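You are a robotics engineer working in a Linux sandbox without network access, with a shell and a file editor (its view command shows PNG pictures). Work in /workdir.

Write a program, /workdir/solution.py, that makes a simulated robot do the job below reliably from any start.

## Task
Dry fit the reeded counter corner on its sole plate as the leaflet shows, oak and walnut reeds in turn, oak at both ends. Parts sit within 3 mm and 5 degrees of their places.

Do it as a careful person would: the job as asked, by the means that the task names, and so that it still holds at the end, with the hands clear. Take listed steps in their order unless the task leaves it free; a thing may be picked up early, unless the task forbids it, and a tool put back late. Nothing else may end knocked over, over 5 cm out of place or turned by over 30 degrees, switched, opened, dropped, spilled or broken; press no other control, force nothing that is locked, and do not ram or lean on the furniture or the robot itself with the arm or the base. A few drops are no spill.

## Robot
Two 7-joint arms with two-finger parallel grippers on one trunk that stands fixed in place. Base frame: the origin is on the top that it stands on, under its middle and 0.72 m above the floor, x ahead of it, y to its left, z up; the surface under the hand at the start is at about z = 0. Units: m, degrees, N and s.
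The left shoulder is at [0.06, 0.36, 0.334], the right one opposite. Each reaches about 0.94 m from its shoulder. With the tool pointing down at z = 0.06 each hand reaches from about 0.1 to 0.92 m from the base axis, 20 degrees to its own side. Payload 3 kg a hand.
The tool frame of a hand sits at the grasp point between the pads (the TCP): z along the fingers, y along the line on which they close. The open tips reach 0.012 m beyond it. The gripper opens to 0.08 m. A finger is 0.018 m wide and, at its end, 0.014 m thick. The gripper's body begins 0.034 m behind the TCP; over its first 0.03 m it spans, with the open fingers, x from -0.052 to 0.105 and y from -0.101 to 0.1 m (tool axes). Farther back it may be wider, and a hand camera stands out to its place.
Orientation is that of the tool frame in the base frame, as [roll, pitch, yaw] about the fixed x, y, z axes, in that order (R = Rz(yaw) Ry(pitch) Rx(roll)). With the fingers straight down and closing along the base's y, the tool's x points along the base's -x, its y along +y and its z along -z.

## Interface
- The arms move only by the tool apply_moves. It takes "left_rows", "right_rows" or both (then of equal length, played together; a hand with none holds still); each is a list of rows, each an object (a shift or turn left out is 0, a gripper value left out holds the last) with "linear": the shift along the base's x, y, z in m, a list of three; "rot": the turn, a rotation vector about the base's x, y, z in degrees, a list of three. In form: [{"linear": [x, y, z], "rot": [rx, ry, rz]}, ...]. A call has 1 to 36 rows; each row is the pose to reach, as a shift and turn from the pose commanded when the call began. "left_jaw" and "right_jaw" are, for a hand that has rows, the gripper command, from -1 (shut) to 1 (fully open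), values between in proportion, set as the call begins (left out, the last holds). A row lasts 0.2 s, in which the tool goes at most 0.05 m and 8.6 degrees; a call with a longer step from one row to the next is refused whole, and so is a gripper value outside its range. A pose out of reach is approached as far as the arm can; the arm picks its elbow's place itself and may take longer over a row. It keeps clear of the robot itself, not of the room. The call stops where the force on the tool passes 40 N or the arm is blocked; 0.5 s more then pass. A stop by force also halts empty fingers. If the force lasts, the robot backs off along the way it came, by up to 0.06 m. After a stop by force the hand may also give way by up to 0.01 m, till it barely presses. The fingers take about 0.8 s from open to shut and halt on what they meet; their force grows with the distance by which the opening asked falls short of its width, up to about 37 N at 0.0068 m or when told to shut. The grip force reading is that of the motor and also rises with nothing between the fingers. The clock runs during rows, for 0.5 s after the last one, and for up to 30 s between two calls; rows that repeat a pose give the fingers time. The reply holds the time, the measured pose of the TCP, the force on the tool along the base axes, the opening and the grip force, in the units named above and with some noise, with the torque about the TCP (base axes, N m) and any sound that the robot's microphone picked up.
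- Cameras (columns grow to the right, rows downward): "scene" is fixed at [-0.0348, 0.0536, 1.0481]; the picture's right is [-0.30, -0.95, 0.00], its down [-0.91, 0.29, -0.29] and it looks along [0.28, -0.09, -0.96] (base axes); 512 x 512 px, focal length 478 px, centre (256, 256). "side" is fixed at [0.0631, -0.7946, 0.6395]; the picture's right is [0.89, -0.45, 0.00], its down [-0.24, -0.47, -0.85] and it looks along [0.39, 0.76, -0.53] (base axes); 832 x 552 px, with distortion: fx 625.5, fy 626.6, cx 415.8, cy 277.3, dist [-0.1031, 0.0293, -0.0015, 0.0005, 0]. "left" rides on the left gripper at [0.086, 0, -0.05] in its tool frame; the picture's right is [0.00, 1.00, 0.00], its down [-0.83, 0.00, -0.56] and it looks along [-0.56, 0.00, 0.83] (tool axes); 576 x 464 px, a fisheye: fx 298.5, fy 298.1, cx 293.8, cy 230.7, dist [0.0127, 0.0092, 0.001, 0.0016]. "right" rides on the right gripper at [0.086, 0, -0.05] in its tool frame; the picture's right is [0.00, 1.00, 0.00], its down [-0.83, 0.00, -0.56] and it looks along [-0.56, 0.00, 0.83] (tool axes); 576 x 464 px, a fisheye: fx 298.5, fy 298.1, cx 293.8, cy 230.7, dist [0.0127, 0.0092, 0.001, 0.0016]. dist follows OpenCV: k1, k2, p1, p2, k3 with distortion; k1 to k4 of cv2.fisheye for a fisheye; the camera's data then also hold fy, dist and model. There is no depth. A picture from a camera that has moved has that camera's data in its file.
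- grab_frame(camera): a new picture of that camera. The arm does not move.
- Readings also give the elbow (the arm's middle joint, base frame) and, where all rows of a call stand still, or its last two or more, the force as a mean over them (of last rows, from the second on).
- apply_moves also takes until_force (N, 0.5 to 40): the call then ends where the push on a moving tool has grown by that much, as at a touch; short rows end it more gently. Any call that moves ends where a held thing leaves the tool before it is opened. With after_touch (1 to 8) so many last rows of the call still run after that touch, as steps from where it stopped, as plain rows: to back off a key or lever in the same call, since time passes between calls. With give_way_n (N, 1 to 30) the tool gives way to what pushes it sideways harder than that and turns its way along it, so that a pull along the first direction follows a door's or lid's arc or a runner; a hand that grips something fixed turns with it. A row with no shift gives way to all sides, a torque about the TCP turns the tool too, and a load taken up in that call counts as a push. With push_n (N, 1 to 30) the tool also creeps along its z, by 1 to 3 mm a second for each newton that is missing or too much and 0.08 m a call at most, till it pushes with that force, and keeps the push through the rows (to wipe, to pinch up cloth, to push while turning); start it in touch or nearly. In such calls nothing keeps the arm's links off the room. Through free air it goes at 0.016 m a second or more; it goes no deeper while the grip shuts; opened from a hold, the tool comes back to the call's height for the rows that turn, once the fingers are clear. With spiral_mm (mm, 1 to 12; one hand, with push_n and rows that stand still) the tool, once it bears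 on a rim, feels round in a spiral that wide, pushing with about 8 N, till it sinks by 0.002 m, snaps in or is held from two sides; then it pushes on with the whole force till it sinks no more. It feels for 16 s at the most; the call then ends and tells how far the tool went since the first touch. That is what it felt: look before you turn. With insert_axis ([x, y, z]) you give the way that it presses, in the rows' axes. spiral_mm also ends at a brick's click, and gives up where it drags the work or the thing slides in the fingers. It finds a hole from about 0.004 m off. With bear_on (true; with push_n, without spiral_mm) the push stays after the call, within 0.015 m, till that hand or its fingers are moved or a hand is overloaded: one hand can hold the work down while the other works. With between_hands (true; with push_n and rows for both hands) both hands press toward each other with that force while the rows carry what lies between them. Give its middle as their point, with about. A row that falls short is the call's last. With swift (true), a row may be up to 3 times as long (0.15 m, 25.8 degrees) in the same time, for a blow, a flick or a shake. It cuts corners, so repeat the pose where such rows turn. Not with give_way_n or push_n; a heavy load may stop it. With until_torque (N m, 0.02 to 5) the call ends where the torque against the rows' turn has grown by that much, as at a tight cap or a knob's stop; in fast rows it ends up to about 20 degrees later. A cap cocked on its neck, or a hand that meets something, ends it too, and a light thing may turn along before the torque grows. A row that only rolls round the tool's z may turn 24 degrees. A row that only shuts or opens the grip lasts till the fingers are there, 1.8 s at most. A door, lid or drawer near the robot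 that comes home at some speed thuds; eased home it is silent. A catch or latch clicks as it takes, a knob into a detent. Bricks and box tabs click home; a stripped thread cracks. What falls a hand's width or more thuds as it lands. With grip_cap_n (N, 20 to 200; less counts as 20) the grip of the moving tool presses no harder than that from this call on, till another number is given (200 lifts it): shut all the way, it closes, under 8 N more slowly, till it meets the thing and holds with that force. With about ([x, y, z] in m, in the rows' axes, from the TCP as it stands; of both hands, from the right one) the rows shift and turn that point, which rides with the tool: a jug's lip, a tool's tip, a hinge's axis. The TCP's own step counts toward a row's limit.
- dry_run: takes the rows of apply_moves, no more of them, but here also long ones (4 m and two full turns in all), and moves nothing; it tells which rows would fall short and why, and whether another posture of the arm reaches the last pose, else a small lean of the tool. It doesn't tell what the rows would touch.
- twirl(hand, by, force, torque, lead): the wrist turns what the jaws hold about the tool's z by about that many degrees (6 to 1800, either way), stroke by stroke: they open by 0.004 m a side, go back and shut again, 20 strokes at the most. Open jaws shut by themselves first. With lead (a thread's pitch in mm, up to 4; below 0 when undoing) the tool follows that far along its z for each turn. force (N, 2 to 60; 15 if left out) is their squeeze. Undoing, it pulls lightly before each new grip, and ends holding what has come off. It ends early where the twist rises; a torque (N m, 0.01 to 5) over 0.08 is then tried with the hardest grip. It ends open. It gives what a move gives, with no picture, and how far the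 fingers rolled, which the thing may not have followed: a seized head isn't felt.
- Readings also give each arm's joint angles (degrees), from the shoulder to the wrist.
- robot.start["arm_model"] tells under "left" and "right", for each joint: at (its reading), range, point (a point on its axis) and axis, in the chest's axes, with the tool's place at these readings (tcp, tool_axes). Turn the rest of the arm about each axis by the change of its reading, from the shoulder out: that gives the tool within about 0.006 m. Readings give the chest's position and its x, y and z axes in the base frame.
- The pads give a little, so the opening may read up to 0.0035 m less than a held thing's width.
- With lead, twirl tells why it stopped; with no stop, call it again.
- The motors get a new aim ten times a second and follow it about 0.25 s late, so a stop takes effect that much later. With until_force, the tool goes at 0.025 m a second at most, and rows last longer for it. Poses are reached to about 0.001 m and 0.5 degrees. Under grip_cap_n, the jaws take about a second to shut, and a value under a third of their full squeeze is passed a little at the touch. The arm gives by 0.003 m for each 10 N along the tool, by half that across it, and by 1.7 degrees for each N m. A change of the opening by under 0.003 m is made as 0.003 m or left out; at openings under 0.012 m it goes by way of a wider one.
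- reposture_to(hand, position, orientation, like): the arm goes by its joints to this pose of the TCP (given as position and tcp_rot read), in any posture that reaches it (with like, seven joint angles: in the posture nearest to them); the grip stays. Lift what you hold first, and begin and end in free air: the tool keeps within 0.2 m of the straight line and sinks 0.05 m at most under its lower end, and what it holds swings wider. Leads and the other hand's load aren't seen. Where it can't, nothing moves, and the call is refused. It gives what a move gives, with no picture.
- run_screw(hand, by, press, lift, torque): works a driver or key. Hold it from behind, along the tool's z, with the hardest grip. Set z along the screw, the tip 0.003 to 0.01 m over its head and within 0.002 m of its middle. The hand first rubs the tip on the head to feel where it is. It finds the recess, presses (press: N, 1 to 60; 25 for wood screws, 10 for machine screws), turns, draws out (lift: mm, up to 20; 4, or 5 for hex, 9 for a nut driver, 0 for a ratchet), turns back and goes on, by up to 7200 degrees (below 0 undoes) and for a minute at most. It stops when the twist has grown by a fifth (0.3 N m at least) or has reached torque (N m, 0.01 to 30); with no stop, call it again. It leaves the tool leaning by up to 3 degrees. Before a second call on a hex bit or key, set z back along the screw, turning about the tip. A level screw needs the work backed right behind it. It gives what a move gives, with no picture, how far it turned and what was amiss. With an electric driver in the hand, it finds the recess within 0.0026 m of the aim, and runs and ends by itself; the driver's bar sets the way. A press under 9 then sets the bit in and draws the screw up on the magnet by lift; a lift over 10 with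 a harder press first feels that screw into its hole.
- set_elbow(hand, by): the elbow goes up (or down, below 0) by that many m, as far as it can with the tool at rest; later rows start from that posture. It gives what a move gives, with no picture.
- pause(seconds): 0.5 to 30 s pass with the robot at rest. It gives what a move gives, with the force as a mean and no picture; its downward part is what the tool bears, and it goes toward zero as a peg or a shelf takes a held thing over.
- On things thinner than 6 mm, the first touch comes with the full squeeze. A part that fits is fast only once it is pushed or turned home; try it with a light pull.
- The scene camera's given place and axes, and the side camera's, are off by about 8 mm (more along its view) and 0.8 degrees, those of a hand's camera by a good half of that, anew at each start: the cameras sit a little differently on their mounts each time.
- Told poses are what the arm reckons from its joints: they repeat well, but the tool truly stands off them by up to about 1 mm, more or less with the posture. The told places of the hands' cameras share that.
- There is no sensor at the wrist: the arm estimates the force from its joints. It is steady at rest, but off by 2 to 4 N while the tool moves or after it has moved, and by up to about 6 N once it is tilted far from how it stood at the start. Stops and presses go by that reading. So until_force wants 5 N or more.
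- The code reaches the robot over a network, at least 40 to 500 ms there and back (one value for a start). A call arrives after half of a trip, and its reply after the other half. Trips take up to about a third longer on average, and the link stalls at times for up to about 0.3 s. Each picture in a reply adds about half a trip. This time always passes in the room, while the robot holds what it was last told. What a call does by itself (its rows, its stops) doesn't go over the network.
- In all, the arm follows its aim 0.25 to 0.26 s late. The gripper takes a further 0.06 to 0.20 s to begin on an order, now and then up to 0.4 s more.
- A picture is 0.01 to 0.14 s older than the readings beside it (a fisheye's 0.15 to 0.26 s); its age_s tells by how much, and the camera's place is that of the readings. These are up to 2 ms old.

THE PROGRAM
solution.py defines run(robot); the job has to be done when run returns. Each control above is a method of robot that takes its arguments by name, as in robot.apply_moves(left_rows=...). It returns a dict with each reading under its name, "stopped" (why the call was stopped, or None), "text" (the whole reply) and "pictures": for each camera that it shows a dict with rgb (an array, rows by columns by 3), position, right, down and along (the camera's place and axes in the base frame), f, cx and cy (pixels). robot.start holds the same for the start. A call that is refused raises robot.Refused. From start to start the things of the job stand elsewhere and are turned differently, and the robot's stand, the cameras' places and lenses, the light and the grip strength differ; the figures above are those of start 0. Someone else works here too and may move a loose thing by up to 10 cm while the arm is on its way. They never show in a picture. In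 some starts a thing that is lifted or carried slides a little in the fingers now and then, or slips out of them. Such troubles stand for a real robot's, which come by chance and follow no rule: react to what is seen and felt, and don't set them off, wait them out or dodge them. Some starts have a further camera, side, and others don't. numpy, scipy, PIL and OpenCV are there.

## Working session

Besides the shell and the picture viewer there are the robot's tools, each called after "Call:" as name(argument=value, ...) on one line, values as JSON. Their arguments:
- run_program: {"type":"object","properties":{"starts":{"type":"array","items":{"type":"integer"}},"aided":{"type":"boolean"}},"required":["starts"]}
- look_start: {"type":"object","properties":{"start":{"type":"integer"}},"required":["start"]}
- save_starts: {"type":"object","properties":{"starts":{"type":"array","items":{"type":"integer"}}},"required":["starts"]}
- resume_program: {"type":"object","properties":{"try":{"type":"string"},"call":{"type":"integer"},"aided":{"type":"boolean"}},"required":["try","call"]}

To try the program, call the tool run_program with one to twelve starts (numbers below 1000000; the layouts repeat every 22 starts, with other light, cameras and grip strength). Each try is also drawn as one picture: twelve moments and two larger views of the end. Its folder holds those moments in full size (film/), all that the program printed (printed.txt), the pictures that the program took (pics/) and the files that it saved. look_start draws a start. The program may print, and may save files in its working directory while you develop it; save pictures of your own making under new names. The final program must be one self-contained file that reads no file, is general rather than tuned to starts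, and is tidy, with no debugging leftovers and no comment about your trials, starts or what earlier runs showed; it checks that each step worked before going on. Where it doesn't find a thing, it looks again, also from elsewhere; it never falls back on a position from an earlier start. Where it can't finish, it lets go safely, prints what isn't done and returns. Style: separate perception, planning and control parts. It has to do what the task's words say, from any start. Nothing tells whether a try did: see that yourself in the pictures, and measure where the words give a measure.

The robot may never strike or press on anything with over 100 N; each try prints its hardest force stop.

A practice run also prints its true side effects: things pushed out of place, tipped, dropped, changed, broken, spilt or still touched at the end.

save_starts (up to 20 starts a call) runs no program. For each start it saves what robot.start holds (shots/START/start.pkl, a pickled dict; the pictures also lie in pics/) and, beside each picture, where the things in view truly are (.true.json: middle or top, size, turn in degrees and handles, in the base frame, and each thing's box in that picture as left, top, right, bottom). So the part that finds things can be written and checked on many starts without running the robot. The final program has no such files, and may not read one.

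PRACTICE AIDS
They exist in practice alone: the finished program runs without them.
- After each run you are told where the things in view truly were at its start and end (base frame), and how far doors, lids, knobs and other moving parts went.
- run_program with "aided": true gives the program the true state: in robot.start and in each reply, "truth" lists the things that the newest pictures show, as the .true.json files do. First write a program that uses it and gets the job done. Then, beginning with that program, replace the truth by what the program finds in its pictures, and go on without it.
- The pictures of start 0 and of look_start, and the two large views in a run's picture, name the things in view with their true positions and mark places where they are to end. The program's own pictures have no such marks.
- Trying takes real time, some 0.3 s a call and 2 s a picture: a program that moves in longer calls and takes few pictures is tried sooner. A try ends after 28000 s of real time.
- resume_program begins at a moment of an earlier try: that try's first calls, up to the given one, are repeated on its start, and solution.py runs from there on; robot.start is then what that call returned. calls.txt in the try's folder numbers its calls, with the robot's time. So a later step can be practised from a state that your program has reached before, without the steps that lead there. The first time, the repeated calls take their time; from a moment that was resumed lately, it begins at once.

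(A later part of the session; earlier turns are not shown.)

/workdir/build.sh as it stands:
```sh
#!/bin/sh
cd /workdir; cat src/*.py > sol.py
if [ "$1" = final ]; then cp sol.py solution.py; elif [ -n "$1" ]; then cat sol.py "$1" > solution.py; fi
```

View /workdir/v/a.png

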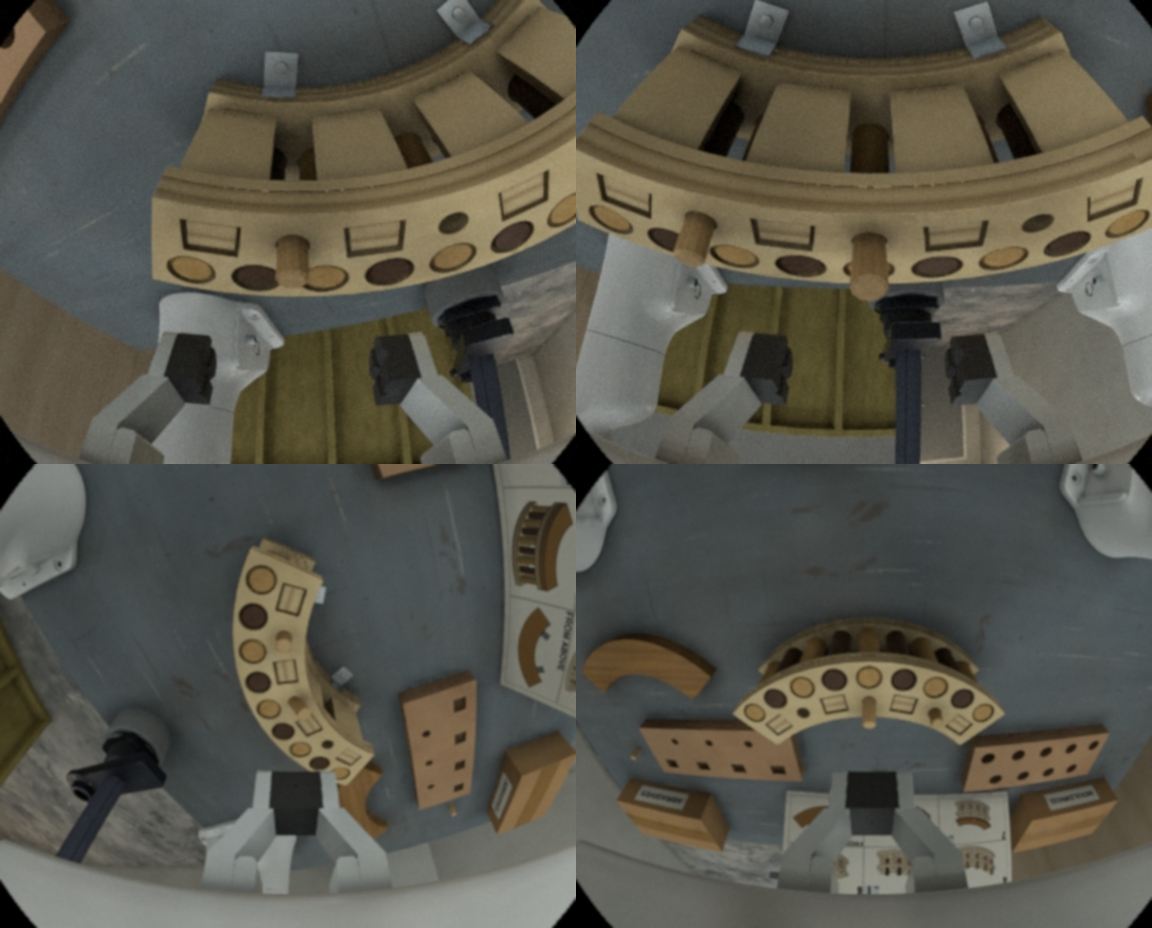

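```bash
cd /workdir && ls && cat par.sh && cat t48.py
```

```text
build.sh
cam.py
col.pkl
col.py
cs.py
data.py
dev.sh
e.py
ed.py
exp1.py
exp_cling.py
hook_collect.py
hook_dev.py
kin.py
meas.py
mkpre.py
mon.txt
o1.txt
o2.txt
par.sh
pics
plan.py
plane.py
pre
probe_lib.py
prof
pv.py
runs
shots
sol.py
solution.py
solution_dev_bak.py
solution_v1.py
solution_v2.py
src
src_bak9
st.py
start0
t1.py
t10.py
t11.py
t12.py
t13.out
t13.py
t14.py
t15.py
t16.py
t17.py
t18.py
t19.py
t2.py
t20.py
t21.py
t22.py
t23.py
t24.py
t25.py
t26.py
t27.py
t28.py
t28b.py
t29.py
t3.py
t30.py
t31.py
t32.py
t33.py
t34.py
t35.py
t36.py
t37.py
t38.py
t39.py
t4.py
t40.py
t41.py
t42.py
t43.py
t44.py
t45.py
t46.py
t47.py
t48.py
t49.py
t5.py
t50.py
t51.py
t52.py
t53.py
t54.py
t55.py
t56.py
t57.py
t58.py
t59.py
t6.py
t60.py
t61.py
t7.py
t8.py
t9.py
tr.py
v
#!/bin/bash
# par.sh script args... : split the args over two processes
export OMP_NUM_THREADS=1 OPENBLAS_NUM_THREADS=1; s=$1; shift; a=("$@"); n=$(( (${#a[@]}+1)/2 ))
timeout ${T:-550} python3 $s "${a[@]:0:n}" > o1.txt 2>&1 & timeout ${T:-550} python3 $s "${a[@]:n}" > o2.txt 2>&1; wait; cat o1.txt o2.txt
# planner simulation from the first surveyed state of dev runs
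from plan import *
from t13 import simulate
for run in sys.argv[1:]:
    for c in sorted(int(f.split('state')[-1][:-4]) for f in glob.glob(f'runs/{run}/state*.pkl')):
        job=near_state(f'{run}:{c}')
        if job.room.surveyed and not job.room.missing(): break
    simulate(job.room,job.planner,'%s(%d)'%(run[4:],stno(run)%22))
```

```bash
cd /workdir && ./build.sh && ls runs | tr '\n' ' ' && T=560 ./par.sh t48.py 024_start28 024_start32 024_start36 024_start40 024_start41 025_start58 025_start62 025_start63 025_start54 024_start43
```

```text
003_start21 004_start21 005_start21 006_start21 007_start0 007_start1 007_start19 008_start11 008_start12 008_start14 008_start18 008_start20 008_start5 008_start7 008_start8 009_start3 010_start3 011_start0 011_start1 011_start14 011_start3 012_start14 013_start0 013_start1 013_start11 013_start12 013_start19 013_start20 013_start3 013_start5 014_start3 015_start1 016_start1 017_start10 017_start13 017_start15 017_start16 017_start17 017_start18 017_start2 017_start4 017_start6 017_start7 017_start8 017_start9 018_start2 019_start2 020_start2 021_start12 022_start12 023_start4 024_start24 024_start25 024_start26 024_start28 024_start31 024_start32 024_start33 024_start34 024_start36 024_start40 024_start41 024_start43 025_start44 025_start45 025_start46 025_start48 025_start53 025_start54 025_start55 025_start56 025_start58 025_start62 025_start63 025_start65 026_start54 027_start54 028_start54 029_start54 030_start66 030_start67 030_start68 030_start69 030_start70 030_start71 030_start72 030_start73 030_start74 030_start75 030_start76 030_start77 031_start67 031_start68 031_start71 031_start72 032_start78 032_start79 032_start80 032_start81 032_start82 032_start83 032_start84 032_start85 032_start86 032_start87 032_start93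 032_start99 start28(6): PARK dowe:l 0.0/0.0/0.0[ 0.4  -0.13  0.01] | PARK cap:r 3.8/1.5/0.2 lean30[ 0.26 -0.51  0.01] | stud:r 1.4/0.0/0.0 | stud:r 1.9/0.0/1.3 lean14 | top :r 0.5/0.0/1.3 | dowe:r 1.9/0.0/1.4 lean14 | cap:r 2.4/1.1/0.1 lean14 | 14s
start32(10): PARK dowe:l 3.7/0.0/0.2 lean14[0.36 0.27 0.01] | stud:r 1.9/0.0/0.5 lean14 | PARK stud:r 0.0/0.0/0.5[ 0.36 -0.19  0.05] | top :l 0.1/1.3/0.2 | dowe:r 1.9/0.5/1.7 lean15 5s | dowe:l 0.0/1.9/0.3 | cap:r 3.9/0.7/0.0 lean30 | 19s
start36(14): PARK stud:r 4.0/0.0/0.0[ 0.46 -0.15  0.01] | PARK stud:r 2.0/0.0/0.0[ 0.2  -0.03  0.05] | top :r 0.5/0.0/1.3 | dowe:l 2.5/0.0/0.5 lean14 | dowe:l 1.9/0.0/0.5 lean15 | cap:r 3.9/0.7/0.0 lean29 | 14s
start40(18): PARK dowe:l 0.6/0.0/0.0[0.4  0.06 0.01] | PUSH cap:r 0.0/0.0/0.0 lean49 4s[ 0.22 -0.23  0.01] | stud:r 2.8/0.0/0.0 lean45 | 11s
start41(19): PARK stud:l 3.8/0.0/0.0 lean11 4s[0.2  0.01 0.05] | PARK waln:l 0.0/0.0/0.0[0.54 0.11 0.05] | PARK dowe:l 0.0/0.0/0.0 4s[ 0.3  -0.39  0.01] | PARK stud:l 4.0/0.0/0.0[ 0.48 -0.09  0.01] | stud:l 1.3/0.0/0.0 lean29 | PARK stud:r 5.0/0.0/0.0 lean14[ 0.48 -0.09  0.01] | PARK stud:l 3.0/0.0/0.0 lean14 7s[ 0.52 -0.05  0.05] | top :r 0.5/0.0/1.3 | cap:r 3.9/1.6/0.0 lean30 | 33s
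start58(14): PARK stud:r 4.6/0.0/0.0 4s[ 0.46 -0.15  0.01] | PARK stud:r 2.0/0.0/0.0[ 0.2  -0.03  0.05] | top :r 0.5/0.0/1.3 | dowe:l 2.5/0.0/0.5 lean14 | dowe:l 1.9/0.0/0.5 lean15 | cap:r 3.9/0.6/0.0 lean30 | 17s
start62(18): PARK dowe:l 0.6/0.0/0.0[0.4  0.06 0.01] | PUSH cap:r 0.0/0.0/0.0 lean49 5s[ 0.22 -0.23  0.01] | stud:r 2.8/0.0/0.0 lean45 | 11s
start63(19): PARK stud:l 2.7/0.0/0.0 4s[0.2  0.01 0.02] | PARK waln:l 0.0/0.0/0.0[0.54 0.11 0.05] | PARK dowe:l 0.0/0.0/0.0 4s[ 0.3  -0.39  0.01] | PARK stud:l 4.0/0.0/0.0[ 0.48 -0.09  0.01] | stud:l 1.7/0.0/0.0 lean14 | stud:l 3.0/0.0/0.3 lean14 | PARK stud:r 5.0/0.0/0.0 lean14[ 0.48 -0.09  0.01] | PARK stud:l 3.0/0.0/0.0 lean14 7s[ 0.52 -0.05  0.05] | top :r 0.5/0.0/1.3 | cap:r 3.9/1.5/0.0 lean29 | 33s
start54(10): PARK dowe:l 3.8/0.0/0.1 lean14[0.36 0.27 0.01] | stud:r 1.9/0.0/0.5 lean14 | PARK stud:r 0.0/0.0/0.0[ 0.44 -0.19  0.05] | top :l 0.0/1.9/0.0 | dowe:r 1.9/0.5/1.7 lean15 5s | dowe:l 0.0/1.9/0.3 | cap:r 3.9/0.7/0.0 lean30 | 19s
start43(21): PARK dowe:l 11.1/0.0/0.0 35s[ 0.2  -0.15  0.01] | PARK top :r 0.5/0.0/0.0[0.24 0.27 0.01] | dowe:l 1.8/0.0/0.3 | 41s
```

```bash
cd /workdir && cat t13.py | head -60; T=500 ./par.sh t48.py 017_start17 013_start20 025_start44 025_start45 025_start46 025_start48 025_start53 025_start55 025_start56 024_start24 024_start25 031_start71
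```

```text
from data import *
def setup(run,T=None):
    d=pickle.load(open(f'runs/{run}/views.pkl','rb')); room=Room(T or things(run),True)
    class R: start=d['start']
    rig=Rig(R,room)
    for h,a in rig.arms.items(): a.readings[f'{h}_joint angles']=np.degrees(REST)
    return room,rig,Planner(room,lambda h,o:rig.space(rig.arms[h],o))
def simulate(room,P,name,skip=REEDS):
    busy='left'; print(name,end=': '); T0=time.time(); det=0
    for n in range(34):
        if not room.open_slots(): break
        t0=time.time(); m=P.next_move(busy,det)
        if not m or det>7: print('STUCK '+room.next_slots()[0].shape.name,end=''); break
        room.things.remove(m.thing); busy=m.hand
        goal=m.placing.goal if m.placing else m.thing.at(m.push.slide@m.thing.pose); room.things.append(goal); det=0 if goal.slot else det+1
        tot=m.grip.cost+m.reach.cost+(m.placing.cost if m.placing else 0); dt=time.time()-t0
        if tot>1.2 or dt>4 or not goal.slot:
            print('%s%s:%s %.1f/%.1f/%.1f%s%s%s | '%('' if goal.slot else 'PARK ' if m.placing else 'PUSH ',m.thing.shape.name[:4],busy[0],m.grip.cost,m.reach.cost,m.placing.cost if m.placing else 0,' lean%d'%lean_of(m.grip.tool) if lean_of(m.grip.tool)>3 else '',' %.0fs'%dt if dt>4 else '','' if goal.slot else goal.middle.round(2)),end='',flush=True)
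    print('%.0fs'%(time.time()-T0),flush=True)
if __name__=='__main__':
  for run in sys.argv[1:] or RUNS:
    room,rig,P=setup(run); simulate(room,P,run)
start17(17): PARK cap:r 4.9/1.1/0.0 lean30[0.34 0.24 0.01] | PARK dowe:l 0.6/0.0/0.1[0.24 0.04 0.01] | PARK stud:r 0.0/0.0/0.9[ 0.36 -0.22  0.05] | PARK stud:r 0.0/0.0/0.9[ 0.36 -0.22  0.05] | PARK top :r 0.1/0.0/0.0[0.2  0.16 0.01] | top :l 3.8/0.4/0.0 lean29 | PARK dowe:r 0.0/0.0/0.0 15s[0.22 0.06 0.01] | PARK dowe:r 5.6/0.5/0.0 lean45 21s[0.22 0.06 0.01] | cap:l 0.1/1.6/0.0 | 51s
start20(20): PARK dowe:l 0.0/0.0/0.3 5s[0.2  0.03 0.01] | PARK dowe:l 1.9/0.0/0.5 lean14 4s[0.22 0.11 0.01] | PARK oak :r 2.5/0.0/0.0 lean15 5s[0.38 0.29 0.05] | PARK waln:r 2.5/0.0/0.0 lean14[0.4  0.19 0.05] | PARK oak :r 4.3/1.2/0.0 lean30[ 0.2  -0.05  0.05] | PARK oak :r 5.5/0.2/0.9 lean29 33s[ 0.28 -0.41  0.05] | PARK waln:r 3.8/0.7/1.3 lean29 33s[ 0.36 -0.01  0.05] | stud:r 2.1/0.3/0.0 43s | STUCK stud176s
start44(0): PARK dowe:l 0.0/0.0/0.0[0.5  0.03 0.01] | 7s
start45(1): stud:r 1.5/0.0/0.0 | PARK stud:r 4.0/0.0/0.0[0.38 0.2  0.02] | PARK stud:l 1.7/0.2/0.0 lean14[0.38 0.2  0.05] | PARK top :l 2.0/1.4/0.0 lean14[ 0.39 -0.07  0.04] | oak :l 0.0/0.8/1.5 | oak :l 1.9/0.0/1.6 lean15 | PARK oak :l 0.0/0.0/0.2 5s[0.38 0.2  0.05] | PARK oak :l 0.0/0.0/0.2[0.38 0.2  0.05] | waln:r 1.9/0.0/0.5 lean14 | waln:r 1.9/0.0/0.5 lean15 | waln:l 1.9/0.0/0.9 lean14 | PARK waln:l 0.0/0.0/0.2[0.38 0.2  0.05] | dowe:r 1.9/0.1/0.5 lean15 | dowe:r 3.1/0.0/0.3 | dowe:r 1.9/0.0/0.5 lean15 | cap:r 0.7/0.5/0.0 | 31s
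start46(2): PARK cap:l 0.0/0.0/0.0[ 0.2  -0.15  0.01] | oak :l 0.0/2.0/0.5 | waln:r 1.9/0.0/0.5 lean15 | dowe:r 3.1/0.0/0.3 | 14s
start48(4): top :r 0.1/2.2/0.0 | oak :l 0.0/0.1/1.2 | oak :l 1.9/0.0/1.3 lean14 | oak :l 1.9/0.0/2.4 lean15 | waln:l 0.0/0.0/2.3 | waln:l 1.9/0.0/1.8 lean14 | dowe:r 1.6/0.0/0.0 | cap:l 0.5/0.0/1.3 | 17s
start53(9): stud:l 1.5/0.0/1.8 | PARK stud:l 6.0/0.0/0.0[0.48 0.03 0.05] | top :l 3.9/1.5/0.0 lean29 | oak :l 0.0/0.0/1.6 | dowe:r 0.0/1.2/0.3 | 12s
start55(11): PARK top :r 4.6/0.0/0.0[0.3  0.31 0.01] | PARK dowe:r 0.0/0.2/0.0[ 0.58 -0.19  0.01] | stud:r 1.7/0.3/0.0 lean15 | oak :l 0.0/0.0/1.7 | dowe:l 2.5/0.0/0.5 lean15 | 10s
start56(12): PARK cap:l 22.7/0.0/0.0 lean15 12s[ 0.37 -0.3   0.04] | PARK dowe:l 0.0/0.0/0.0[ 0.44 -0.08  0.01] | PARK top :r 2.6/0.0/0.0[0.26 0.32 0.01] | stud:l 1.3/0.0/0.0 lean30 | stud:r 1.3/0.0/1.0 lean29 | top :r 2.0/0.0/0.6 | oak :l 0.0/0.8/0.5 | dowe:r 11.0/0.7/0.7 lean55 47s | 71s
start24(2): PARK cap:l 0.0/0.0/0.0[ 0.2  -0.15  0.01] | oak :l 0.0/2.0/0.5 | waln:r 1.9/0.0/0.5 lean15 | dowe:r 3.1/0.0/0.3 | 11s
start25(3): PARK cap:l 0.0/0.0/0.0[ 0.26 -0.21  0.01] | stud:r 1.5/0.0/1.8 | 6s
start71(5): PUSH cap:r 0.0/0.9/0.0 lean27 6s[ 0.26 -0.34  0.01] | stud:l 2.3/0.0/0.0 lean15 | dowe:r 0.0/0.6/1.0 | 13s
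```

```bash
cd /workdir && cat runs/032_start86/printed.txt | head -40; grep -n "lopsided\|LOPSIDED\|OFF_CENTRE" src/*.py; ls runs/013_start20 | head -30; cat plan.py
```

```text
Setback: the oak reed slipped out of the left hand.
The corner is dry fitted.
src/50_transfer.py:16:# How far the end of a lopsided load may sink on its way, as its weight turns it in the jaws.
src/50_transfer.py:39:def is_lopsided(load):
src/50_transfer.py:50:        cost = (angle / 14) ** 2 + abs(lean) / 8 + 2.0 * (tool[2, 0] < -0.1) + 12.0 * is_lopsided(load)
src/50_transfer.py:51:        yield Grip(thing.pose @ tool, load, ARC_OUTER - ARC_INNER, cost=cost, rough=is_lopsided(load))
src/50_transfer.py:338:                reach = space.descent(tool, rise_for(tool, load) + DROOP * is_lopsided(load), limit)
src/50_transfer.py:483:        choices = ([slot_goals] * (to_slot and not is_lopsided(load)) + [bench_goals]
src/60_control.py:379:        A lopsided load is left as it hangs, since the bench lays it flat again.
src/60_control.py:384:        if is_lopsided(arm.load):
calls.txt
film
film.png
log.txt
pics
printed.txt
solution.py
state111.pkl
state130.pkl
state149.pkl
state169.pkl
state191.pkl
state2.pkl
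state213.pkl
state232.pkl
state253.pkl
state297.pkl
state317.pkl
state337.pkl
state356.pkl
state377.pkl
state401.pkl
state425.pkl
state447.pkl
state469.pkl
state491.pkl
state513.pkl
state537.pkl
state559.pkl
state581.pkl
from st import *
def plot(room,extra=(),centre=None,half=0.25,px=620):
    x0,y0=(0.33,room.plate.middle[1]) if centre is None else centre[:2]
    k=px/2/half; im=np.full((px,px,3),255,np.uint8)
    f=lambda p:np.stack([px/2-(p[...,1]-y0)*k,px/2-(p[...,0]-x0)*k],-1)
    def boxes(b,col,fill):
        for c in sorted(b.corners(),key=lambda c:c[:,2].max()):
            if c[:,2].min()>0.5: continue
            h=cv2.convexHull((f(c)*8).astype(np.int32))
            if fill: cv2.fillPoly(im,[h],col,cv2.LINE_AA,3)
            else: cv2.polylines(im,[h],True,col,1,cv2.LINE_AA,3)
    boxes(TRUNK+CAMERA_POST,(210,210,210),True); boxes(BRACKETS.placed(room.plate.pose),(90,90,90),True)
    C={'stud':(0,170,0),'dowel':(255,0,255),'oak reed':(220,170,0),'walnut reed':(120,40,0),'top rib':(230,220,150),'cap':(200,130,60)}
    for t in sorted(room.things,key=lambda t:t.middle[2]): boxes(t.boxes,C.get(t.shape.name,(170,190,220)),True)
    for b,col in extra: boxes(b,col,False)
    cv2.rectangle(im,(0,0),(px-1,px-1),(0,0,0))
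    return im
if __name__=='__main__':
    ims=[]
    for run,call,c in (('024_start40',84,(.25,-.28)),('024_start41',232,(.52,-.5)),('024_start43',68,(.33,.08)),('024_start36',68,(.45,-.25))):
        import os
        calls=sorted(int(f.split('state')[-1][:-4]) for f in glob.glob(f'runs/{run}/state*.pkl')); call=min(calls,key=lambda n:abs(n-call))
        ims.append(plot(state(run,call).room,centre=c,half=.22,px=520))
    sheet(ims,2,'a.png')
```

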